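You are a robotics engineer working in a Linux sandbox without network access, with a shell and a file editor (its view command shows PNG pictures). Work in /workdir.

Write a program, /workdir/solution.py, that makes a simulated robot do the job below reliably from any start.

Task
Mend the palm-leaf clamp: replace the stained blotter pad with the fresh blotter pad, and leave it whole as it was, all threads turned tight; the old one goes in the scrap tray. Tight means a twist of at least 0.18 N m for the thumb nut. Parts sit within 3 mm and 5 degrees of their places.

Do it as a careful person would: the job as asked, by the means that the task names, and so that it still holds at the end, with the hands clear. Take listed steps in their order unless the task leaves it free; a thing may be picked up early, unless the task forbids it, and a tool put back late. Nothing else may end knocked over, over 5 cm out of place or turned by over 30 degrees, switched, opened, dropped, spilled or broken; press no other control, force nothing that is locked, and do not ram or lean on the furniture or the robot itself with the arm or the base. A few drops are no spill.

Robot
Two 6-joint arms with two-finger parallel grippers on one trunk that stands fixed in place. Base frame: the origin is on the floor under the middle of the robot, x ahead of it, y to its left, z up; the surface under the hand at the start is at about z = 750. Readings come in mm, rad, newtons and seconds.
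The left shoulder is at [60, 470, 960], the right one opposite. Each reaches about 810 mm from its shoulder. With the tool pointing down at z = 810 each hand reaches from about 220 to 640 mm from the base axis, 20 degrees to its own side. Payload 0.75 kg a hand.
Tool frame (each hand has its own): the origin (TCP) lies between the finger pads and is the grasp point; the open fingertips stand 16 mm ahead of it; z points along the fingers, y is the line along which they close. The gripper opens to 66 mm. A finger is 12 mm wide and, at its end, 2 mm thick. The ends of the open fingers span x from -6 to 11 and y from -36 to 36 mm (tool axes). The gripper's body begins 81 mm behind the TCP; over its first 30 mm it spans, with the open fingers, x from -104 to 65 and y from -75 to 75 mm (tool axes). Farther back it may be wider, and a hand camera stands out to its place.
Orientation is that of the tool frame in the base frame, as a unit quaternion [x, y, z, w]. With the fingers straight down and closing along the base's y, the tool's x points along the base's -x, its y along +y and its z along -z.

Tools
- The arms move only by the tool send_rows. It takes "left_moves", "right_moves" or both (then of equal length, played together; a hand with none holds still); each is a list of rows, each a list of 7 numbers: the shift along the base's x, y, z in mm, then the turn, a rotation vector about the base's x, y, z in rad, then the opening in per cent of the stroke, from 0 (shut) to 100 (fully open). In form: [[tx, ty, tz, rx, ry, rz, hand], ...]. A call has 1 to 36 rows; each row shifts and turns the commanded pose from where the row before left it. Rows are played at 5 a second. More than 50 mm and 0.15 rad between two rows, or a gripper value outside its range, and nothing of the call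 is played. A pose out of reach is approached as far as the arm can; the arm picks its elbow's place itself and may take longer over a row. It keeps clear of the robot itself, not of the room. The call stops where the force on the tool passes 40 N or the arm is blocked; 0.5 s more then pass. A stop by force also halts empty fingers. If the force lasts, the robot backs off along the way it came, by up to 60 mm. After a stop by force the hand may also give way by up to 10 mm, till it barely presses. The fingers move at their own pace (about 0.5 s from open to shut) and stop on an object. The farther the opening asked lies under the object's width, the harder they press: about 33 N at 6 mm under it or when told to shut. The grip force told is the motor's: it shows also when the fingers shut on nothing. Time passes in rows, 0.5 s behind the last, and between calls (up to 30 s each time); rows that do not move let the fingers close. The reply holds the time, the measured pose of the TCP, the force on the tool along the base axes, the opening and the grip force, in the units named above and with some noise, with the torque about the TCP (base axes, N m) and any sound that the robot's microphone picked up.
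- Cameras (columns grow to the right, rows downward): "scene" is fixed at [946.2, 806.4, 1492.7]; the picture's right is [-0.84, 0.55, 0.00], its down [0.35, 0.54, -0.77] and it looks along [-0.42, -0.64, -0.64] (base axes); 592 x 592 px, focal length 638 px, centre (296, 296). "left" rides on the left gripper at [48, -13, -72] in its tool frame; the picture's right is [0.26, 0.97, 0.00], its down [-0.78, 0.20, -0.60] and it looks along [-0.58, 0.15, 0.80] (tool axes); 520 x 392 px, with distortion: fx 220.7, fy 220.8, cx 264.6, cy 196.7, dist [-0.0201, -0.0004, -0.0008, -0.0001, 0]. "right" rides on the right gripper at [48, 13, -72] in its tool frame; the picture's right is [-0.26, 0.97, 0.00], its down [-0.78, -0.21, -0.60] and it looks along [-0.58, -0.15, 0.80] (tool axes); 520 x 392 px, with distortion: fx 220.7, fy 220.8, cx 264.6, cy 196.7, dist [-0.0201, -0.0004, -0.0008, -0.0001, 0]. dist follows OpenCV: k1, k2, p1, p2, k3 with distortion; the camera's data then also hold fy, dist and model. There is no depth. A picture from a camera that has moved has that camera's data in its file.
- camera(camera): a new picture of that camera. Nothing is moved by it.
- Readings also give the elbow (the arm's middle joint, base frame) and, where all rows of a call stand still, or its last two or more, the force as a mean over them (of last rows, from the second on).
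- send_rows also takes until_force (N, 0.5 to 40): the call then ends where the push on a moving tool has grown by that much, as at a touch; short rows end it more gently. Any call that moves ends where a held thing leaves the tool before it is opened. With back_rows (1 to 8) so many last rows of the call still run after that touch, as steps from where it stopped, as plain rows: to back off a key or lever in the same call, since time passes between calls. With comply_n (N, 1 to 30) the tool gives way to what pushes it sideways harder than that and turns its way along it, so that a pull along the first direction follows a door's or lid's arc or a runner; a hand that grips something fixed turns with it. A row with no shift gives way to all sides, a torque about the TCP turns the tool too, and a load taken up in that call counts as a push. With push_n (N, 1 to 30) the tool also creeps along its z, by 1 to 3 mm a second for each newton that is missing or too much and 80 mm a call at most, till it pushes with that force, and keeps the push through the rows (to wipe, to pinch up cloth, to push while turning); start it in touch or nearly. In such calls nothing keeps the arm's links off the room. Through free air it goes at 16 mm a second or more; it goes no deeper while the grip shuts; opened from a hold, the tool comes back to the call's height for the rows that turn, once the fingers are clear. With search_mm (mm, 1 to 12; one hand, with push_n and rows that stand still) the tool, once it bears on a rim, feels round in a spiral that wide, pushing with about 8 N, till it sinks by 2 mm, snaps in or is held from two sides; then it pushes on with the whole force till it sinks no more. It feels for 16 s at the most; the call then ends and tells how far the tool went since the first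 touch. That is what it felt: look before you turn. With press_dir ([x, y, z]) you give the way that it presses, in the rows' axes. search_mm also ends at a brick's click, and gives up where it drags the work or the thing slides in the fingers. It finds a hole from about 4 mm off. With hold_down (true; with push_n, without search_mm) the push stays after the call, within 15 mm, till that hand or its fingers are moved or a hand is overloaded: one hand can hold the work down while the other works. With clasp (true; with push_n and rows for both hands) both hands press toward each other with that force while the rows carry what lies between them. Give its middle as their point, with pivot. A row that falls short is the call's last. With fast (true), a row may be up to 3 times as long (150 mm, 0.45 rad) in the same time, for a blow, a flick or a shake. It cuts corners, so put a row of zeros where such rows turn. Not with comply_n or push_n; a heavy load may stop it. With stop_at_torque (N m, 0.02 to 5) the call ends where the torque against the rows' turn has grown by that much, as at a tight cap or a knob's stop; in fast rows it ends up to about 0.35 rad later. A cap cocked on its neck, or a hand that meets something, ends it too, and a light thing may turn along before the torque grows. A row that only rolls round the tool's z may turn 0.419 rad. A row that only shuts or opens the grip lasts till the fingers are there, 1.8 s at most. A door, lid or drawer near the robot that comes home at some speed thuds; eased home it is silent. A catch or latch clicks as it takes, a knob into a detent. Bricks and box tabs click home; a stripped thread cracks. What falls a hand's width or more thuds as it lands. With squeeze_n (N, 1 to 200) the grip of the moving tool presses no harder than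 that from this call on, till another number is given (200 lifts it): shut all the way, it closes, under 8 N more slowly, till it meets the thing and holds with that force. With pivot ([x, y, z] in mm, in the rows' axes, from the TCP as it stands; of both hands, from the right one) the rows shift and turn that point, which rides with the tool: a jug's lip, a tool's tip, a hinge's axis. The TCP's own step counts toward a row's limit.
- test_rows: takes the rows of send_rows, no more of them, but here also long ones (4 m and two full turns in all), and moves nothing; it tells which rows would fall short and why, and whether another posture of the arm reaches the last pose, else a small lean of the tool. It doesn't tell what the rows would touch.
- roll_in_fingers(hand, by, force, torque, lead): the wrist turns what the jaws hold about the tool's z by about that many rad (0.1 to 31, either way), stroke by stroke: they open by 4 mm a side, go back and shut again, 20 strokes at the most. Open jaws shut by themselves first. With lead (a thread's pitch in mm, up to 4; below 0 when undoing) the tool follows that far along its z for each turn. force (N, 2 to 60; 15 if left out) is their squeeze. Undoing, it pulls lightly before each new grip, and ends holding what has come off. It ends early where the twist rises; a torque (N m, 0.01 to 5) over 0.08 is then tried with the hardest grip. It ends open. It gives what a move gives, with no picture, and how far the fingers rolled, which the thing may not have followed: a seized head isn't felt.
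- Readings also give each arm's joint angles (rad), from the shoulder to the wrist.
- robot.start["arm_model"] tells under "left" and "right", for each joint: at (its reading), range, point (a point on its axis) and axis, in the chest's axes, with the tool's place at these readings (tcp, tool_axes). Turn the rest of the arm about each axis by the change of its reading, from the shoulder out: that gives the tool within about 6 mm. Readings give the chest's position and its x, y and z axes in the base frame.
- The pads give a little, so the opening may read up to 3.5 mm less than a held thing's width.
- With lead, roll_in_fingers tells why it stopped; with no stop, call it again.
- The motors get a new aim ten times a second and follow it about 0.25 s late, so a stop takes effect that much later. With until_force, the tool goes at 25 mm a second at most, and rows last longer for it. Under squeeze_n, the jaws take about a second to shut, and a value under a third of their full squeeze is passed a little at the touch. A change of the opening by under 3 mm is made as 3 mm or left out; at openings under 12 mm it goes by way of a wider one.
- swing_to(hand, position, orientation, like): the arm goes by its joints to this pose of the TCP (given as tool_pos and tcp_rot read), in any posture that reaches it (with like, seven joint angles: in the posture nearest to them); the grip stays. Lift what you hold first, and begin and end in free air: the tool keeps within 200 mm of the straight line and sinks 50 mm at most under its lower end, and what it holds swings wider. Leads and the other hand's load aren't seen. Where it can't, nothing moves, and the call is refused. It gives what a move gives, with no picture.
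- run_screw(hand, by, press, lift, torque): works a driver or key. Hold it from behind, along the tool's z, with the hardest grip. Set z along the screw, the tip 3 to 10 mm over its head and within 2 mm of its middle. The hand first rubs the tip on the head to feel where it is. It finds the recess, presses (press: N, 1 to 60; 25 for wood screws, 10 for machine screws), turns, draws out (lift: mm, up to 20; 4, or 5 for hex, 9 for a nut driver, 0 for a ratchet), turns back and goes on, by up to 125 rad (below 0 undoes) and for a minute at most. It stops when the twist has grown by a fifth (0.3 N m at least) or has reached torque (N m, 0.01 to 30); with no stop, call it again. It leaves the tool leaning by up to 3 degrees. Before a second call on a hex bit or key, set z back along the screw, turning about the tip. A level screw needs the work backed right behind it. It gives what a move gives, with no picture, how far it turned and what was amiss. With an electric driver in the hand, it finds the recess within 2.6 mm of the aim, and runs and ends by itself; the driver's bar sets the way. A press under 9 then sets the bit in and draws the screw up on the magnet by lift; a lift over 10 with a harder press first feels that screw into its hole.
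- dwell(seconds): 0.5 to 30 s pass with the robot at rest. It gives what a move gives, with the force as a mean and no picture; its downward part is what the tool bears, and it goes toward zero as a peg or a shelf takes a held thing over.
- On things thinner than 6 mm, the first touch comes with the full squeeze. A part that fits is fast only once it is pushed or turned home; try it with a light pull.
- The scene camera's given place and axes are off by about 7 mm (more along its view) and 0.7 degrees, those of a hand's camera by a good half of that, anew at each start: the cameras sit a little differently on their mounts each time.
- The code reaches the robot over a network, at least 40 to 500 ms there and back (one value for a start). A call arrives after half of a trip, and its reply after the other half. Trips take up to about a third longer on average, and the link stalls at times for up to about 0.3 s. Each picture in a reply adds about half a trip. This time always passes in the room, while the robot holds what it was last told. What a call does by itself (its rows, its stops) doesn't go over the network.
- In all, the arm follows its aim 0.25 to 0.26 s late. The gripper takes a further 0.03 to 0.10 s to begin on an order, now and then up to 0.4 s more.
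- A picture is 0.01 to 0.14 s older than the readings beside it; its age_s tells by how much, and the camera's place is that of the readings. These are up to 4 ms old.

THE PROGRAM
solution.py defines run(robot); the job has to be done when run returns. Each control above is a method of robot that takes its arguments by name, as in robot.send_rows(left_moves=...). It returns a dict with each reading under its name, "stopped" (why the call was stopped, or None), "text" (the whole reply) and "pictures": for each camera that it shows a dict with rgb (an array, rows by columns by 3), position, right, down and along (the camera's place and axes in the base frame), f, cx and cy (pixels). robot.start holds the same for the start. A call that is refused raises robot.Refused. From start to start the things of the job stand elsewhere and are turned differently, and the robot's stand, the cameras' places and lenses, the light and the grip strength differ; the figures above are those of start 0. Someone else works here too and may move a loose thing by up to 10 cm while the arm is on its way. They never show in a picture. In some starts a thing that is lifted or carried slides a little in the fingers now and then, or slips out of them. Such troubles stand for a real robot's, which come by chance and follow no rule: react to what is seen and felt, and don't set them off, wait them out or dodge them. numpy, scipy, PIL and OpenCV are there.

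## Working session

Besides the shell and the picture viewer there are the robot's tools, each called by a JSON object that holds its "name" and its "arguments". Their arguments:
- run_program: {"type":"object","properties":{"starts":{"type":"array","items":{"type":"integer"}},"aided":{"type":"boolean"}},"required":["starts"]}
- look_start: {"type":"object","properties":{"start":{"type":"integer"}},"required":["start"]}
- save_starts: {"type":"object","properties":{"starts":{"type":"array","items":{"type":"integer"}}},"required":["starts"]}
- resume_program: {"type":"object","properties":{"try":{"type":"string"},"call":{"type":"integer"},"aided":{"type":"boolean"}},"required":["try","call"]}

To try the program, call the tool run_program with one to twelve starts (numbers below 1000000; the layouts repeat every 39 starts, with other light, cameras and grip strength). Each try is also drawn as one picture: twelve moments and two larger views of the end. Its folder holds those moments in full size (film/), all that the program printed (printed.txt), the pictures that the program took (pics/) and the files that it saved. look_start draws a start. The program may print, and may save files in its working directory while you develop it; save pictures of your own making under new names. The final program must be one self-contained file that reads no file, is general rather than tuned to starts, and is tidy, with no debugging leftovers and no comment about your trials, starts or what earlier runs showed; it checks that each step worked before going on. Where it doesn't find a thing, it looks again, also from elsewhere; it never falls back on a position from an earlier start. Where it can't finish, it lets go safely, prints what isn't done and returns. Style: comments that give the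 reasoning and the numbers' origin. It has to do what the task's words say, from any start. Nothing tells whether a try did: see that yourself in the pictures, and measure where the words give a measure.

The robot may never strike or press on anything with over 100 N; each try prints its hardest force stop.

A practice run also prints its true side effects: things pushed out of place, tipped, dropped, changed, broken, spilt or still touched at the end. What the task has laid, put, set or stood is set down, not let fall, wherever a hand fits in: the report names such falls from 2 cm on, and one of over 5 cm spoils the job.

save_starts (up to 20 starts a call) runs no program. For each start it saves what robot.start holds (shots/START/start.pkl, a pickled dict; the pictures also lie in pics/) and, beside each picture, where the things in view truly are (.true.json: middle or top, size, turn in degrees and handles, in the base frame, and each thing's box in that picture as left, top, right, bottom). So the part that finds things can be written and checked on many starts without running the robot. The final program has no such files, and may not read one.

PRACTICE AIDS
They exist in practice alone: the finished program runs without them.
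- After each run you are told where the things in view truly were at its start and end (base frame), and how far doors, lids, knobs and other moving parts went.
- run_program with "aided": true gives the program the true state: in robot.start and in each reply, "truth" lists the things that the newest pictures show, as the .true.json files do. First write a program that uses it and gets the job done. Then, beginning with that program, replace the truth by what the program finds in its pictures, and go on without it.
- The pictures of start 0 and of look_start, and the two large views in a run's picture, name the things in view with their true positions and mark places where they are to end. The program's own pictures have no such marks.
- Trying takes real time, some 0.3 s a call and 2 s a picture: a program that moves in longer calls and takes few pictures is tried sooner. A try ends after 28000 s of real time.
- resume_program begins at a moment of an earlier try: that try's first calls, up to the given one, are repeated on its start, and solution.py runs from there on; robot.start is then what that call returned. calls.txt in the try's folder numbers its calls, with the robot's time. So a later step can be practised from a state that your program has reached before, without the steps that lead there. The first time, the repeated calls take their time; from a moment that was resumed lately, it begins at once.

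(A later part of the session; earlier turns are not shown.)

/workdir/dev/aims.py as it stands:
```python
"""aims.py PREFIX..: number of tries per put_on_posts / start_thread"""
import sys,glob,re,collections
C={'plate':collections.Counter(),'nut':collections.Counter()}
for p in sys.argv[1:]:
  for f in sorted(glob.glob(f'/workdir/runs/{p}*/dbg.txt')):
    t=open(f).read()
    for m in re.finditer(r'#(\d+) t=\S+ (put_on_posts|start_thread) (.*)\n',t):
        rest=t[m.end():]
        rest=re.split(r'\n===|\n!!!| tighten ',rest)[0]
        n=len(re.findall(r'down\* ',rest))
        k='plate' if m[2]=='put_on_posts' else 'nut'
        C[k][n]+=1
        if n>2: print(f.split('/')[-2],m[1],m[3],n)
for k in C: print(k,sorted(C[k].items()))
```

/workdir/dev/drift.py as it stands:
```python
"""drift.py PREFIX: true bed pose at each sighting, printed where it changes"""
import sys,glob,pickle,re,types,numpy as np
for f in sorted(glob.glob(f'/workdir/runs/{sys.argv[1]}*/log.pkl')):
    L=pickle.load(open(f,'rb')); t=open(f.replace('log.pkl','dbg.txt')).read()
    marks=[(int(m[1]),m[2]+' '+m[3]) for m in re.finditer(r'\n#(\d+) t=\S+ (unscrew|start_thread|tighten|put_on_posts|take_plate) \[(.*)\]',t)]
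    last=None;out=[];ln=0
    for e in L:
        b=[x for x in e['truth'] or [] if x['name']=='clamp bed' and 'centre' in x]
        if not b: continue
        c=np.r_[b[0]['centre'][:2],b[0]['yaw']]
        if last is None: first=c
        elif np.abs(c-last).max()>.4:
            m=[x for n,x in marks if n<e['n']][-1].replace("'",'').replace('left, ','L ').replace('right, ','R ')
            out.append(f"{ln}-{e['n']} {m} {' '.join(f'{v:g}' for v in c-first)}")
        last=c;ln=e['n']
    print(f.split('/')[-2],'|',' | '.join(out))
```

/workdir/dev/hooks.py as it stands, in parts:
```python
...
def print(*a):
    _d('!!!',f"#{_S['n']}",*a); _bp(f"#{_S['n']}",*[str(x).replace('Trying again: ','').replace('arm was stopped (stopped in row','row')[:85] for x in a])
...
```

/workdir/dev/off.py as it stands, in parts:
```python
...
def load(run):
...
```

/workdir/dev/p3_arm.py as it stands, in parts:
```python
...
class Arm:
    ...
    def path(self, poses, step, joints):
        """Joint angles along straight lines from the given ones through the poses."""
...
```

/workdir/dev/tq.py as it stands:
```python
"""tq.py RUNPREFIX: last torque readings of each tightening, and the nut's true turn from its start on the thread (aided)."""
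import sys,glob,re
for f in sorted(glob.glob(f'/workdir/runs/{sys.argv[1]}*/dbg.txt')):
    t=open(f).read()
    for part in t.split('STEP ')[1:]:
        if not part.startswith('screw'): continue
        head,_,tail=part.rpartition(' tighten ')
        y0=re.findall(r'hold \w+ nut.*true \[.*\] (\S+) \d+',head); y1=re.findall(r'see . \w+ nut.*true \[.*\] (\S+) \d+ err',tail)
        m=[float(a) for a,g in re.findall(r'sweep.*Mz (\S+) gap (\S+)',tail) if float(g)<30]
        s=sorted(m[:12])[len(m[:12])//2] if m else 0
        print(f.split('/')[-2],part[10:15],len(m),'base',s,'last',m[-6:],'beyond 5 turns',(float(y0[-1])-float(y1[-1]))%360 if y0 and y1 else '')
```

{"name": "run_program", "arguments": {"starts": [5070,5071,5072,5073,5079,5081,5084,5092,5099,5108], "aided": true}}

```text
start 5070: the program ran to its end; ended at 1401 s after 821 calls; force stops 0; side effects: none; picture: runs/050_start5070/film.png
truly, at the start (base frame, mm): blotter pad middle [410.0, 65.0, 770.0], turned -90.0 degrees; dark leaf bundle middle [410.0, 65.0, 781.0], turned -90.0 degrees; fresh blotter pad middle [494.0, -174.0, 755.0], turned -91.0 degrees; pale leaf bundle middle [410.0, 65.0, 804.0], turned -90.0 degrees; blotter pad middle [410.0, 65.0, 816.0], turned -90.0 degrees; clamp board middle [410.0, 65.0, 829.0], turned -90.0 degrees; thumb nut middle [410.0, 130.0, 845.0], turned -90.0 degrees; thumb nut middle [410.0, 0.0, 845.0], turned -90.0 degrees; stained blotter pad middle [410.0, 65.0, 793.0], turned -90.0 degrees; scrap top [380.0, -275.0, 754.0], turned -90.0 degrees; clamp bed middle [410.0, 65.0, 797.0], turned -90.0 degrees; scrap tray middle [380.0, -275.0, 761.0], turned -90.0 degrees; fanned book middle [680.0, -12.0, 853.0], turned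 -71.0 degrees; leaflet middle [428.0, 453.0, 883.0], turned -91.0 degrees
truly, at the end (base frame, mm): blotter pad middle [409.0, 66.0, 770.0], turned -90.0 degrees; dark leaf bundle middle [409.0, 66.0, 781.0], turned -90.0 degrees; fresh blotter pad middle [409.0, 66.0, 793.0], turned -90.0 degrees; pale leaf bundle middle [409.0, 66.0, 804.0], turned -91.0 degrees; blotter pad middle [409.0, 65.0, 816.0], turned -90.0 degrees; clamp board middle [409.0, 64.0, 829.0], turned -90.0 degrees; thumb nut middle [410.0, 130.0, 845.0], turned -44.0 degrees; thumb nut middle [409.0, 0.0, 845.0], turned -122.0 degrees; stained blotter pad middle [382.0, -278.0, 759.0], turned -90.0 degrees; scrap top [380.0, -275.0, 754.0], turned -90.0 degrees; leaflet middle [428.0, 453.0, 883.0], turned -91.0 degrees; scrap tray middle [380.0, -275.0, 761.0], turned -90.0 degrees; clamp bed middle [409.0, 65.0, 797.0], turned -90.0 degrees
#539 the left nut doesn't sit straight in the fingers.
END 1400.5

start 5071: the program ran to its end; ended at 1733 s after 989 calls; force stops 0; side effects: none; picture: runs/050_start5071/film.png
truly, at the start (base frame, mm): blotter pad middle [460.0, 115.0, 770.0], turned -90.0 degrees; dark leaf bundle middle [460.0, 115.0, 781.0], turned -90.0 degrees; fresh blotter pad middle [580.0, -292.0, 755.0], turned 85.0 degrees; pale leaf bundle middle [460.0, 115.0, 804.0], turned -90.0 degrees; blotter pad middle [460.0, 115.0, 816.0], turned -90.0 degrees; clamp board middle [460.0, 115.0, 829.0], turned -90.0 degrees; thumb nut middle [460.0, 180.0, 845.0], turned -90.0 degrees; thumb nut middle [460.0, 50.0, 845.0], turned -90.0 degrees; stained blotter pad middle [460.0, 115.0, 793.0], turned -90.0 degrees; scrap top [430.0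, -225.0, 754.0], turned -90.0 degrees; clamp bed middle [460.0, 115.0, 797.0], turned -90.0 degrees; leaflet middle [468.0, 500.0, 883.0], turned -96.0 degrees; scrap tray middle [430.0, -225.0, 761.0], turned -90.0 degrees; fanned book middle [730.0, 38.0, 853.0], turned -71.0 degrees
truly, at the end (base frame, mm): blotter pad middle [458.0, 117.0, 770.0], turned -90.0 degrees; dark leaf bundle middle [458.0, 117.0, 781.0], turned -90.0 degrees; fresh blotter pad middle [458.0, 118.0, 793.0], turned 90.0 degrees; pale leaf bundle middle [458.0, 117.0, 804.0], turned -90.0 degrees; blotter pad middle [458.0, 118.0, 816.0], turned -90.0 degrees; clamp board middle [458.0, 118.0, 829.0], turned -90.0 degrees; thumb nut middle [459.0, 182.0, 845.0], turned -47.0 degrees; thumb nut middle [459.0, 52.0, 845.0], turned 160.0 degrees; stained blotter pad middle [429.0, -227.0, 759.0], turned -90.0 degrees; scrap top [429.0, -225.0, 754.0], turned -90.0 degrees; leaflet middle [468.0, 500.0, 883.0], turned -96.0 degrees; scrap tray middle [429.0, -225.0, 761.0], turned -90.0 degrees; clamp bed middle [459.0, 117.0, 797.0], turned -90.0 degrees
#313 the stained pad isn't where it was.
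#400 the right row 7 (right hand): the held thing left the tool; the commanded pose is now
#550 the left row 7 (left hand): the held thing left the tool; the commanded pose is now t
#593 the left row 11 (left hand): the held thing left the tool; the commanded pose is now 
#790 the left row 9 (left hand): the held thing left the tool; the commanded pose is now t
END 1732.5

start 5072: the program ran to its end; ended at 1263 s after 777 calls; force stops 0; side effects: none; picture: runs/050_start5072/film.png
truly, at the start (base frame, mm): blotter pad middle [510.0, 115.0, 770.0], turned -90.0 degrees; dark leaf bundle middle [510.0, 115.0, 781.0], turned -90.0 degrees; fresh blotter pad middle [583.0, -257.0, 755.0], turned -87.0 degrees; pale leaf bundle middle [510.0, 115.0, 804.0], turned -90.0 degrees; blotter pad middle [510.0, 115.0, 816.0], turned -90.0 degrees; clamp board middle [510.0, 115.0, 829.0], turned -90.0 degrees; thumb nut middle [510.0, 180.0, 845.0], turned -90.0 degrees; thumb nut middle [510.0, 50.0, 845.0], turned -90.0 degrees; stained blotter pad middle [510.0, 115.0, 793.0], turned -90.0 degrees; scrap top [480.0, -225.0, 754.0], turned -90.0 degrees; clamp bed middle [510.0, 115.0, 797.0], turned -90.0 degrees; scrap tray middle [480.0, -225.0, 761.0], turned -90.0 degrees
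truly, at the end (base frame, mm): blotter pad middle [512.0, 113.0, 770.0], turned -89.0 degrees; dark leaf bundle middle [512.0, 113.0, 781.0], turned -89.0 degrees; fresh blotter pad middle [511.0, 113.0, 793.0], turned -89.0 degrees; pale leaf bundle middle [511.0, 113.0, 804.0], turned -89.0 degrees; blotter pad middle [511.0, 114.0, 816.0], turned -89.0 degrees; clamp board middle [512.0, 113.0, 829.0], turned -89.0 degrees; thumb nut middle [511.0, 179.0, 845.0], turned -40.0 degrees; thumb nut middle [513.0, 49.0, 845.0], turned -76.0 degrees; stained blotter pad middle [479.0, -229.0, 759.0], turned -90.0 degrees; scrap top [480.0, -225.0, 754.0], turned -90.0 degrees; scrap tray middle [480.0, -225.0, 761.0], turned -90.0 degrees; leaflet middle [521.0, 508.0, 883.0], turned -95.0 degrees; clamp bed middle [512.0, 114.0, 797.0], turned -89.0 degrees
#745 the left row 3 (left hand): the held thing left the tool; the commanded pose is now t
END 1263.2

start 5073: the program ran to its end; ended at 1880 s after 1018 calls; force stops 0; side effects: none; picture: runs/050_start5073/film.png
truly, at the start (base frame, mm): blotter pad middle [460.0, 115.0, 770.0], turned -90.0 degrees; dark leaf bundle middle [460.0, 115.0, 781.0], turned -90.0 degrees; fresh blotter pad middle [546.0, -194.0, 755.0], turned -90.0 degrees; pale leaf bundle middle [460.0, 115.0, 804.0], turned -90.0 degrees; blotter pad middle [460.0, 115.0, 816.0], turned -90.0 degrees; clamp board middle [460.0, 115.0, 829.0], turned -90.0 degrees; thumb nut middle [460.0, 180.0, 845.0], turned -90.0 degrees; thumb nut middle [460.0, 50.0, 845.0], turned -90.0 degrees; stained blotter pad middle [460.0, 115.0, 793.0], turned -90.0 degrees; scrap top [430.0, -225.0, 754.0], turned -90.0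 degrees; clamp bed middle [460.0, 115.0, 797.0], turned -90.0 degrees; scrap tray middle [430.0, -225.0, 761.0], turned -90.0 degrees; leaflet middle [458.0, 492.0, 883.0], turned -95.0 degrees; fanned book middle [730.0, 38.0, 853.0], turned -71.0 degrees
truly, at the end (base frame, mm): blotter pad middle [456.0, 117.0, 770.0], turned -91.0 degrees; dark leaf bundle middle [456.0, 117.0, 781.0], turned -91.0 degrees; fresh blotter pad middle [456.0, 116.0, 793.0], turned -92.0 degrees; pale leaf bundle middle [456.0, 117.0, 804.0], turned -92.0 degrees; blotter pad middle [458.0, 116.0, 816.0], turned -91.0 degrees; clamp board middle [457.0, 117.0, 829.0], turned -91.0 degrees; thumb nut middle [459.0, 182.0, 845.0], turned -50.0 degrees; thumb nut middle [455.0, 52.0, 845.0], turned 153.0 degrees; stained blotter pad middle [434.0, -225.0, 759.0], turned -91.0 degrees; scrap top [430.0, -225.0, 754.0], turned -90.0 degrees; leaflet middle [458.0, 492.0, 883.0], turned -95.0 degrees; scrap tray middle [430.0, -225.0, 761.0], turned -90.0 degrees; clamp bed middle [457.0, 117.0, 797.0], turned -91.0 degrees
#466 the left row 7 (left hand): the held thing left the tool; the commanded pose is now t
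#806 the right nut doesn't take its thread.
#826 the right nut isn't where it was.
#837 the right nut isn't where it was.
END 1880.3

start 5079: the program ran to its end; ended at 1778 s after 865 calls; force stops 0; side effects: none; picture: runs/050_start5079/film.png
truly, at the start (base frame, mm): blotter pad middle [510.0, 115.0, 770.0], turned -90.0 degrees; dark leaf bundle middle [510.0, 115.0, 781.0], turned -90.0 degrees; fresh blotter pad middle [604.0, -166.0, 755.0], turned -93.0 degrees; pale leaf bundle middle [510.0, 115.0, 804.0], turned -90.0 degrees; blotter pad middle [510.0, 115.0, 816.0], turned -90.0 degrees; clamp board middle [510.0, 115.0, 829.0], turned -90.0 degrees; thumb nut middle [510.0, 180.0, 845.0], turned -90.0 degrees; thumb nut middle [510.0, 50.0, 845.0], turned -90.0 degrees; stained blotter pad middle [510.0, 115.0, 793.0], turned -90.0 degrees; scrap top [480.0, -225.0, 754.0], turned -90.0 degrees; scrap tray middle [480.0, -225.0, 761.0], turned -90.0 degrees; clamp bed middle [510.0, 115.0, 797.0], turned -90.0 degrees; leaflet middle [541.0, 491.0, 883.0], turned -90.0 degrees
truly, at the end (base frame, mm): blotter pad middle [508.0, 115.0, 770.0], turned -91.0 degrees; dark leaf bundle middle [509.0, 115.0, 781.0], turned -91.0 degrees; fresh blotter pad middle [508.0, 114.0, 793.0], turned -91.0 degrees; pale leaf bundle middle [508.0, 115.0, 804.0], turned -91.0 degrees; blotter pad middle [508.0, 115.0, 816.0], turned -91.0 degrees; clamp board middle [507.0, 115.0, 829.0], turned -91.0 degrees; thumb nut middle [509.0, 180.0, 845.0], turned -37.0 degrees; thumb nut middle [508.0, 50.0, 845.0], turned -63.0 degrees; stained blotter pad middle [480.0, -225.0, 759.0], turned -90.0 degrees; scrap top [480.0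, -225.0, 754.0], turned -90.0 degrees; scrap tray middle [480.0, -225.0, 761.0], turned -90.0 degrees; leaflet middle [541.0, 491.0, 883.0], turned -90.0 degrees; clamp bed middle [508.0, 115.0, 797.0], turned -91.0 degrees
END 1777.4

start 5081: the program ran to its end; ended at 1460 s after 814 calls; force stops 0; side effects: none; picture: runs/050_start5081/film.png
truly, at the start (base frame, mm): blotter pad middle [510.0, 165.0, 770.0], turned -90.0 degrees; dark leaf bundle middle [510.0, 165.0, 781.0], turned -90.0 degrees; fresh blotter pad middle [614.0, -194.0, 755.0], turned -84.0 degrees; pale leaf bundle middle [510.0, 165.0, 804.0], turned -90.0 degrees; blotter pad middle [510.0, 165.0, 816.0], turned -90.0 degrees; clamp board middle [510.0, 165.0, 829.0], turned -90.0 degrees; thumb nut middle [510.0, 230.0, 845.0], turned -90.0 degrees; thumb nut middle [510.0, 100.0, 845.0], turned -90.0 degrees; stained blotter pad middle [510.0, 165.0, 793.0], turned -90.0 degrees; scrap top [480.0, -175.0, 754.0], turned -90.0 degrees; scrap tray middle [480.0, -175.0, 761.0], turned -90.0 degrees; clamp bed middle [510.0, 165.0, 797.0], turned -90.0 degrees; leaflet middle [523.0, 546.0, 883.0], turned -92.0 degrees
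truly, at the end (base frame, mm): blotter pad middle [508.0, 167.0, 770.0], turned -90.0 degrees; dark leaf bundle middle [508.0, 167.0, 781.0], turned -90.0 degrees; fresh blotter pad middle [508.0, 167.0, 793.0], turned -90.0 degrees; pale leaf bundle middle [509.0, 167.0, 804.0], turned -90.0 degrees; blotter pad middle [509.0, 167.0, 816.0], turned -91.0 degrees; clamp board middle [508.0, 167.0, 829.0], turned -91.0 degrees; thumb nut middle [509.0, 231.0, 845.0], turned -46.0 degrees; thumb nut middle [509.0, 101.0, 845.0], turned -65.0 degrees; stained blotter pad middle [478.0, -177.0, 759.0], turned -90.0 degrees; scrap top [480.0, -175.0, 754.0], turned -90.0 degrees; scrap tray middle [480.0, -175.0, 761.0], turned -90.0 degrees; leaflet middle [523.0, 546.0, 883.0], turned -92.0 degrees; clamp bed middle [509.0, 166.0, 797.0], turned -90.0 degrees
END 1459.7

start 5084: the program ran to its end; ended at 1296 s after 803 calls; force stops 0; side effects: none; picture: runs/050_start5084/film.png
truly, at the start (base frame, mm): blotter pad middle [460.0, 65.0, 770.0], turned -90.0 degrees; dark leaf bundle middle [460.0, 65.0, 781.0], turned -90.0 degrees; fresh blotter pad middle [547.0, -206.0, 755.0], turned -93.0 degrees; pale leaf bundle middle [460.0, 65.0, 804.0], turned -90.0 degrees; blotter pad middle [460.0, 65.0, 816.0], turned -90.0 degrees; clamp board middle [460.0, 65.0, 829.0], turned -90.0 degrees; thumb nut middle [460.0, 130.0, 845.0], turned -90.0 degrees; thumb nut middle [460.0, 0.0, 845.0], turned -90.0 degrees; stained blotter pad middle [460.0, 65.0, 793.0], turned -90.0 degrees; scrap top [430.0, -275.0, 754.0], turned -90.0 degrees; clamp bed middle [460.0, 65.0, 797.0], turned -90.0 degrees; scrap tray middle [430.0,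 -275.0, 761.0], turned -90.0 degrees; leaflet middle [488.0, 445.0, 883.0], turned -88.0 degrees; fanned book middle [730.0, -12.0, 853.0], turned -71.0 degrees
truly, at the end (base frame, mm): blotter pad middle [460.0, 65.0, 770.0], turned -90.0 degrees; dark leaf bundle middle [460.0, 65.0, 781.0], turned -90.0 degrees; fresh blotter pad middle [460.0, 65.0, 793.0], turned -90.0 degrees; pale leaf bundle middle [459.0, 66.0, 804.0], turned -90.0 degrees; blotter pad middle [460.0, 65.0, 816.0], turned -90.0 degrees; clamp board middle [459.0, 66.0, 829.0], turned -90.0 degrees; thumb nut middle [460.0, 130.0, 845.0], turned -38.0 degrees; thumb nut middle [460.0, 0.0, 845.0], turned -127.0 degrees; stained blotter pad middle [431.0, -277.0, 759.0], turned -90.0 degrees; scrap top [430.0, -275.0, 754.0], turned -90.0 degrees; leaflet middle [488.0, 445.0, 883.0], turned -88.0 degrees; scrap tray middle [430.0, -275.0, 761.0], turned -90.0 degrees; clamp bed middle [460.0, 65.0, 797.0], turned -90.0 degrees
#530 the left nut isn't where it was.
END 1296.5

start 5092: the program ran to its end; ended at 1000 s after 683 calls; force stops 1, the hardest at 40 N; side effects: none; picture: runs/050_start5092/film.png
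truly, at the start (base frame, mm): blotter pad middle [410.0, -35.0, 770.0], turned -90.0 degrees; dark leaf bundle middle [410.0, -35.0, 781.0], turned -90.0 degrees; fresh blotter pad middle [544.0, -368.0, 755.0], turned -90.0 degrees; pale leaf bundle middle [410.0, -35.0, 804.0], turned -90.0 degrees; blotter pad middle [410.0, -35.0, 816.0], turned -90.0 degrees; clamp board middle [410.0, -35.0, 829.0], turned -90.0 degrees; thumb nut middle [410.0, 30.0, 845.0], turned -90.0 degrees; thumb nut middle [410.0, -100.0, 845.0], turned -90.0 degrees; stained blotter pad middle [410.0, -35.0, 793.0], turned -90.0 degrees; scrap top [380.0, -375.0, 754.0], turned -90.0 degrees; clamp bed middle [410.0, -35.0, 797.0], turned -90.0 degrees; scrap tray middle [380.0, -375.0, 761.0], turned -90.0 degrees
truly, at the end (base frame, mm): blotter pad middle [410.0, -36.0, 770.0], turned -90.0 degrees; dark leaf bundle middle [410.0, -36.0, 781.0], turned -90.0 degrees; fresh blotter pad middle [411.0, -36.0, 793.0], turned -90.0 degrees; pale leaf bundle middle [410.0, -37.0, 804.0], turned -90.0 degrees; blotter pad middle [410.0, -37.0, 816.0], turned -90.0 degrees; clamp board middle [410.0, -37.0, 829.0], turned -90.0 degrees; thumb nut middle [410.0, 28.0, 845.0], turned -59.0 degrees; thumb nut middle [410.0, -102.0, 845.0], turned -32.0 degrees; stained blotter pad middle [380.0, -375.0, 759.0], turned -90.0 degrees; scrap top [380.0, -375.0, 754.0], turned -90.0 degrees; leaflet middle [425.0, 357.0, 883.0], turned -85.0 degrees; scrap tray middle [380.0, -375.0, 761.0], turned -90.0 degrees; clamp bed middle [410.0, -37.0, 797.0], turned -90.0 degrees
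#419 the left row 13 (left hand): the force on the tool passed its limit at 40 N (the read
END 1000.4

start 5099: the program ran to its end; ended at 997 s after 623 calls; force stops 0; side effects: none; picture: runs/050_start5099/film.png
truly, at the start (base frame, mm): blotter pad middle [460.0, 165.0, 770.0], turned -90.0 degrees; dark leaf bundle middle [460.0, 165.0, 781.0], turned -90.0 degrees; fresh blotter pad middle [560.0, -289.0, 755.0], turned 99.0 degrees; pale leaf bundle middle [460.0, 165.0, 804.0], turned -90.0 degrees; blotter pad middle [460.0, 165.0, 816.0], turned -90.0 degrees; clamp board middle [460.0, 165.0, 829.0], turned -90.0 degrees; thumb nut middle [460.0, 230.0, 845.0], turned -90.0 degrees; thumb nut middle [460.0, 100.0, 845.0], turned -90.0 degrees; stained blotter pad middle [460.0, 165.0, 793.0], turned -90.0 degrees; scrap top [430.0, -175.0, 754.0], turned -90.0 degrees; scrap tray middle [430.0, -175.0, 761.0], turned -90.0 degrees; clamp bed middle [460.0, 165.0, 797.0], turned -90.0 degrees
truly, at the end (base frame, mm): blotter pad middle [457.0, 166.0, 770.0], turned -90.0 degrees; dark leaf bundle middle [457.0, 166.0, 781.0], turned -90.0 degrees; fresh blotter pad middle [457.0, 166.0, 793.0], turned 90.0 degrees; pale leaf bundle middle [457.0, 167.0, 804.0], turned -90.0 degrees; blotter pad middle [457.0, 167.0, 816.0], turned -90.0 degrees; clamp board middle [457.0, 167.0, 829.0], turned -90.0 degrees; thumb nut middle [459.0, 231.0, 845.0], turned -44.0 degrees; thumb nut middle [458.0, 101.0, 845.0], turned -59.0 degrees; stained blotter pad middle [428.0, -177.0, 759.0], turned -90.0 degrees; scrap top [430.0, -175.0, 754.0], turned -90.0 degrees; scrap tray middle [430.0, -175.0, 761.0], turned -90.0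 degrees; leaflet middle [462.0, 562.0, 883.0], turned -83.0 degrees; clamp bed middle [458.0, 166.0, 797.0], turned -90.0 degrees
END 996.7

start 5108: the program ran to its end; ended at 1475 s after 857 calls; force stops 0; side effects: none; picture: runs/050_start5108/film.png
truly, at the start (base frame, mm): blotter pad middle [460.0, 65.0, 770.0], turned -90.0 degrees; dark leaf bundle middle [460.0, 65.0, 781.0], turned -90.0 degrees; fresh blotter pad middle [566.0, -186.0, 755.0], turned 78.0 degrees; pale leaf bundle middle [460.0, 65.0, 804.0], turned -90.0 degrees; blotter pad middle [460.0, 65.0, 816.0], turned -90.0 degrees; clamp board middle [460.0, 65.0, 829.0], turned -90.0 degrees; thumb nut middle [460.0, 130.0, 845.0], turned -90.0 degrees; thumb nut middle [460.0, 0.0, 845.0], turned -90.0 degrees; stained blotter pad middle [460.0, 65.0, 793.0], turned -90.0 degrees; scrap top [430.0, -275.0, 754.0], turned -90.0 degrees; scrap tray middle [430.0, -275.0, 761.0], turned -90.0 degrees; leaflet middle [474.0, 445.0, 883.0], turned -97.0 degrees; clamp bed middle [460.0, 65.0, 797.0], turned -90.0 degrees
truly, at the end (base frame, mm): blotter pad middle [458.0, 66.0, 770.0], turned -90.0 degrees; dark leaf bundle middle [458.0, 66.0, 781.0], turned -90.0 degrees; fresh blotter pad middle [459.0, 66.0, 793.0], turned 90.0 degrees; pale leaf bundle middle [458.0, 66.0, 804.0], turned -90.0 degrees; blotter pad middle [459.0, 65.0, 816.0], turned -90.0 degrees; clamp board middle [458.0, 66.0, 829.0], turned -90.0 degrees; thumb nut middle [459.0, 131.0, 845.0], turned -54.0 degrees; thumb nut middle [458.0, 1.0, 845.0], turned -100.0 degrees; stained blotter pad middle [431.0, -278.0, 759.0], turned -90.0 degrees; scrap top [430.0, -275.0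, 754.0], turned -90.0 degrees; scrap tray middle [430.0, -275.0, 761.0], turned -90.0 degrees; leaflet middle [504.0, 445.0, 883.0], turned -90.0 degrees; clamp bed middle [459.0, 66.0, 797.0], turned -90.0 degrees
#496 the board isn't made out in the fingers.
#509 the board isn't where it was.
END 1475.0
```

```bash
cd /workdir; mkdir -p bak17 && cp dev/p[1-4]_*.py bak17/; python dev/drift.py 050 | cut -c1-330; python dev/pulls.py 050 | cut -c1-130; python dev/aims.py 050; python dev/tq.py 050 | cut -c1-120
```

```text
050_start5070 | 521-530 start_thread L left nut 0 -1 0 | 684-697 start_thread L right nut 0 -2 0 | 702-707 tighten L right nut 0 -1 0 | 755-760 tighten L right nut 0 0 0 | 787-792 tighten L right nut -1 0 0
050_start5071 | 65-70 unscrew L left nut 0 1 0 | 869-874 tighten L right nut -1 1 0 | 918-923 tighten L right nut -1 2 0
050_start5072 | 91-96 unscrew L left nut 0 1 0 | 241-254 unscrew L right nut -2 1 -1 | 314-318 take_plate L pale bundle -2 1 0 | 518-529 start_thread L left nut -2 1 -1 | 619-632 start_thread L right nut -3 1 -1 | 632-637 tighten L right nut -3 2 -1 | 682-687 tighten L right nut -4 2 -1 | 687-692 tighten L right nut -4 3 -1 | 74
050_start5073 | 91-96 unscrew L left nut 0 1 0 | 713-726 start_thread L right nut -3 2 -1 | 777-787 start_thread L right nut -3 1 -1 | 875-888 start_thread L right nut -3 2 -1
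050_start5079 | 264-276 unscrew L right nut -1 0 0 | 630-640 start_thread L left nut -1 0 -1 | 776-781 tighten L right nut -2 0 -1
050_start5081 | 551-557 tighten L left nut 0 1 0 | 590-596 tighten L left nut 0 0 0 | 687-692 tighten L right nut 0 1 0 | 694-699 tighten L right nut 0 0 0 | 701-706 tighten L right nut 0 1 0 | 706-711 tighten L right nut -1 1 0
050_start5084 | 250-263 unscrew L right nut 0 -1 0 | 626-632 tighten L left nut 0 0 0 | 669-685 start_thread L right nut 0 -1 0 | 703-708 tighten L right nut 0 0 0
050_start5092 | 77-82 unscrew L left nut 0 1 0 | 143-148 unscrew R right nut 0 0 0 | 416-423 start_thread L left nut 0 -1 0 | 669-678 tighten R right nut 0 -2 0
050_start5099 | 123-128 unscrew L right nut -1 0 0 | 128-133 unscrew L right nut -1 1 0 | 446-457 start_thread L left nut -2 1 0
050_start5108 | 321-326 take_plate L stained pad -1 1 0
held 472 5099 0.1/-0.0/5 0.1/0.0/9
held 495 5070 -0.0/-0.1/3 0.1/-0.1/9 0.1/-0.2/12
held 503 5073 0.1/-0.1/10
held 504 5071 0.1/-0.1/5 0.2/-0.2/14
held 519 5092 0.1/-0.2/3 0.1/-0.2/6 0.2/-0.3/10
held 524 5081 0.0/-0.1/5 0.2/-0.2/14
held 533 5084 0.1/0.0/5 0.0/0.1/-0 0.1/0.1/1 0.1/0.1/3 0.2/0.0/9 0.2/0.0/8 0.2/-0.1/9
held 535 5079 0.1/0.0/7 0.2/-0.1/12
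held 535 5108 0.1/-0.1/5 0.1/-0.1/6 0.1/-0.1/8 0.1/-0.1/2 0.2/-0.3/14
held 543 5072 0.2/-0.1/8 0.2/-0.2/11
held 550 5099 0.1/-0.1/2 0.2/-0.1/9 0.2/-0.1/10
held 578 5072 0.0/0.1/1 -0.1/0.2/1 -0.1/0.1/1 0.0/-0.1/7 0.1/-0.1/8 0.3/-1.4/15
held 578 5079 0.1/0.1/1 0.2/0.3/0 0.2/0.3/-0 0.3/-0.1/7 0.4/-1.1/13
held 579 5073 -0.0/0.1/0 0.0/-0.1/-0 0.0/-0.2/7 0.1/-0.2/9
held 579 5084 0.1/0.1/-0 0.2/0.1/2 0.1/0.1/-1 0.1/0.1/-2 0.2/0.0/4 0.3/-0.1/8 0.3/0.0/5 0.3/-0.1/13
held 579 5108 0.0/0.0/-4 0.2/-0.3/8 0.1/-0.1/2 0.2/-0.4/12
held 580 5070 0.1/-0.1/7 0.2/-0.1/7 0.2/-0.1/8 0.1/0.0/0 0.2/-0.1/10
held 580 5081 -0.1/0.0/-5 -0.0/-0.0/12
held 580 5092 -0.0/0.2/7 -0.1/-0.0/2 -0.1/0.2/5 -0.1/0.2/6 -0.1/0.4/12
held 581 5071 0.1/-0.1/1 0.1/-0.1/6 0.2/-0.1/8 0.3/-0.3/16
held 581 5072 0.0/-0.0/-1 0.0/-0.1/3 0.0/-0.1/-0 0.5/-0.3/15
held 581 5079 0.1/0.2/-2 0.3/-0.0/5 0.2/0.1/2 0.3/0.1/1 0.4/-0.3/11
held 583 5081 0.1/-0.0/7 -0.1/-0.1/2 0.0/-0.1/7 -0.0/-0.1/6 0.0/-0.1/7 0.1/-0.1/11
FREE 474 5099 0.0/0.1/2 0.3/0.2/3 1.0/0.5/3 1.4/0.6/4 1.8/0.7/4 3.9/2.1/4
FREE 494 5070 0.1/-0.1/4 1.0/0.8/6 2.1/1.3/5 3.7/1.3/5
FREE 496 5070 0.2/0.1/4 0.6/0.6/4 2.7/2.5/6 2.7/1.9/4 4.6/0.9/4
FREE 496 5070 0.2/0.2/3 1.2/0.8/4 1.5/0.8/4 5.0/1.3/3
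FREE 496 5070 0.5/-0.1/6 0.7/0.2/4 1.5/1.2/3 3.6/1.2/6
FREE 497 5070 1.4/1.3/5 1.1/1.3/3 1.2/0.7/3 3.6/1.2/5
FREE 503 5071 0.1/-0.0/2 1.2/0.5/4 1.7/0.8/6 3.5/2.6/6
FREE 503 5073 0.1/-0.2/4 1.0/0.5/4 1.3/0.6/5 1.6/0.7/5 2.1/1.2/3 4.2/2.9/8
FREE 518 5092 0.5/0.7/2 0.7/0.7/2 1.5/0.4/4 1.8/1.1/2 1.9/1.1/3 5.2/3.0/5
FREE 523 5081 -0.1/-0.1/-0 0.1/-0.5/4 2.3/0.4/4 4.5/1.7/4
FREE 532 5084 0.9/-0.4/4 1.1/-0.4/5 1.3/-0.3/3 1.2/-0.1/5 1.6/-0.0/4 1.8/0.1/3 2.1/0.1/5 4.9/3.5/5
FREE 533 5108 0.3/-0.2/2 1.6/0.8/3 1.8/0.9/3 3.6/2.3/4
FREE 537 5079 0.9/-0.2/4 3.5/1.5/4 3.6/2.8/4
FREE 544 5072 0.7/0.0/3 1.8/1.0/2 -0.0/0.6/3 3.1/0.4/5 5.3/2.7/3
FREE 549 5099 0.4/-0.0/2 2.1/1.1/5 2.1/1.9/2 2.2/2.0/2 2.3/2.0/2 2.6/2.0/5 3.1/2.3/4 3.3/2.1/4 4.8/2.4/3
FREE 576 5073 3.5/1.5/0
FREE 577 5072 0.1/-0.0/-0 0.5/-0.2/0 -0.3/-0.0/-2 1.0/-0.1/3 1.2/-0.0/1 1.4/-0.0/3 1.5/0.1/3 4.2/2.1/2
FREE 577 5073 0.1/-0.1/7 0.1/0.4/3 6.8/3.0/1
FREE 577 5073 1.4/-0.4/1 1.9/0.2/3 2.4/0.8/2 4.1/1.4/5
FREE 578 5070 1.0/0.2/-0 0.6/0.5/1 0.0/0.8/1 0.1/0.7/-0 2.2/0.1/5 3.9/0.9/3
FREE 578 5071 1.4/0.5/2 -0.1/0.4/-1 -0.0/0.4/3 1.3/0.2/5 3.8/1.1/3
FREE 578 5073 0.0/-0.7/1 0.3/-0.0/4 1.4/0.9/4 3.6/1.6/3
FREE 578 5073 0.0/0.1/-2 -0.0/0.0/5 3.3/2.2/2 1.3/0.0/2 3.4/0.4/5 5.9/1.3/4
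FREE 578 5073 1.3/0.0/2 1.6/0.5/5 -0.1/1.1/2 0.3/0.7/4 1.1/-0.2/3 5.7/3.2/2
FREE 578 5073 4.0/1.5/-0
FREE 578 5079 4.2/0.4/1
FREE 578 5092 -0.1/0.1/4 -0.8/-0.2/-1 0.9/-0.2/4 1.2/0.7/3 1.3/0.8/4 2.4/1.2/5 2.7/1.8/1 0.7/0.3/3 3.3/1.2/4 5.4/2.8/6
FREE 579 5073 -0.0/0.0/-0 0.8/-0.2/6 4.8/1.6/2
FREE 579 5073 0.0/0.4/2 0.0/1.1/3 0.4/0.4/5 0.8/0.5/5 5.0/2.0/1
FREE 579 5084 2.6/0.5/0 2.6/1.6/1 2.2/1.8/1 2.3/1.6/2 2.5/1.6/3 2.7/1.7/3 1.9/0.3/2 2.4/0.8/3 5.2/1.7/5
FREE 579 5108 0.1/0.1/-0 0.0/0.2/-0 0.2/0.0/4 0.7/-0.0/4 4.4/0.5/4
FREE 580 5073 6.6/2.1/2
FREE 581 5081 1.4/-0.1/-0 1.3/0.6/1 1.4/0.2/2 0.3/0.3/2 4.7/0.9/5
050_start5070 550 ['left', 'left nut'] 3
050_start5073 519 ['left', 'top pad'] 3
050_start5073 565 ['left', 'board'] 3
050_start5073 698 ['left', 'right nut'] 9
050_start5079 501 ['left', 'top pad'] 5
050_start5079 569 ['left', 'board'] 4
plate [(0, 1), (1, 29), (2, 7), (3, 2), (4, 1), (5, 1)]
nut [(0, 3), (1, 19), (2, 1), (3, 1), (9, 1)]
050_start5070 left  25 base 0.04 last [0.05, 0.03, 0.07, 0.21, 0.31, 0.37] beyond 5 turns 111.0
050_start5070 right 25 base 0.05 last [0.05, 0.18, 0.28, 0.29, 0.34, 0.39] beyond 5 turns 136.0
050_start5071 left  25 base 0.06 last [0.07, 0.15, 0.22, 0.25, 0.33, 0.32] beyond 5 turns 114.0
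050_start5071 right 28 base 0.04 last [0.01, 0.19, 0.27, 0.26, 0.35, 0.39] beyond 5 turns 131.0
050_start5072 left  25 base 0.06 last [0.04, 0.04, 0.1, 0.27, 0.31, 0.34] beyond 5 turns 105.0
050_start5072 right 8 base 0.33 last [0.33, 0.31, 0.09, -0.04, 0.38, 0.44] beyond 5 turns 146.0
050_start5073 left  24 base 0.03 last [0.14, 0.18, 0.26, 0.26, 0.31, 0.34] beyond 5 turns 115.0
050_start5073 right 27 base 0.04 last [0.03, 0.19, 0.21, 0.28, 0.34, 0.38] beyond 5 turns 136.0
050_start5079 left  23 base 0.06 last [0.04, 0.07, 0.14, 0.2, 0.32, 0.31] beyond 5 turns 106.0
050_start5079 right 25 base 0.07 last [0.06, 0.22, 0.28, 0.3, 0.35, 0.37] beyond 5 turns 133.0
050_start5081 left  25 base 0.04 last [0.14, 0.22, 0.28, 0.29, 0.3, 0.3] beyond 5 turns 115.0
050_start5081 right 28 base 0.05 last [0.2, 0.28, 0.26, 0.29, 0.37, 0.43] beyond 5 turns 138.0
050_start5084 left  22 base 0.03 last [0.03, -0.01, 0.12, 0.17, 0.28, 0.31] beyond 5 turns 107.0
050_start5084 right 27 base 0.07 last [0.2, 0.3, 0.31, 0.32, 0.4, 0.45] beyond 5 turns 144.0
050_start5092 left  28 base 0.03 last [0.26, 0.28, 0.24, 0.26, 0.3, 0.41] beyond 5 turns 127.0
050_start5092 right 25 base 0.01 last [0.01, 0.04, 0.07, 0.23, 0.3, 0.34] beyond 5 turns 120.0
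050_start5099 left  24 base 0.05 last [0.07, 0.08, 0.07, 0.21, 0.31, 0.36] beyond 5 turns 113.0
050_start5099 right 23 base 0.03 last [0.04, 0.04, 0.21, 0.26, 0.32, 0.35] beyond 5 turns 127.0
050_start5108 left  24 base 0.04 last [0.11, 0.24, 0.24, 0.28, 0.36, 0.32] beyond 5 turns 124.0
050_start5108 right 26 base 0.06 last [0.05, 0.02, 0.01, 0.2, 0.31, 0.32] beyond 5 turns 117.0
```

```bash
cd /workdir && python - <<'E'
import pickle,sys
sys.path.insert(0,'dev'); import sol
L=pickle.load(open('runs/050_start5108/log.pkl','rb')); last=None
for e in L:
    for t in e['truth'] or []:
        if t['name']=='leaflet' and (t.get('centre'),t.get('yaw'))!=last:
            last=(t.get('centre'),t.get('yaw')); print(e['n'],last,t.get('tilt'))
E
grep -n "STEP\|!!!" runs/050_start5108/dbg.txt | cut -c1-140
```

```text
14 ([474.0, 445.0, 883.0], -97.0) 0
496 ([504.0, 445.0, 883.0], -90.0) 0
1:=== #0 t=None STEP find the clamp, the tray and the fresh pad
29:=== #37 t=48.8 STEP take the left nut off
101:=== #118 t=173.0 STEP take the right nut off
230:=== #266 t=436.4 STEP take the board off
247:=== #282 t=467.6 STEP take the top pad off
264:=== #298 t=499.2 STEP take the pale bundle off
284:=== #317 t=539.9 STEP put the stained pad into the scrap tray
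323:=== #355 t=618.1 STEP put the fresh pad on
387:=== #415 t=729.6 STEP put the pale bundle on
422:=== #446 t=777.7 STEP put the top pad on
461:=== #481 t=830.8 STEP put the board on
482:!!! #496 Trying again: the board isn't made out in the fingers.
496:!!! #509 Trying again: the board isn't where it was.
568:=== #571 t=1007.6 STEP screw the left nut tight
679:=== #688 t=1175.7 STEP screw the right nut tight
828:=== #854 t=1467.0 STEP look the clamp over
```

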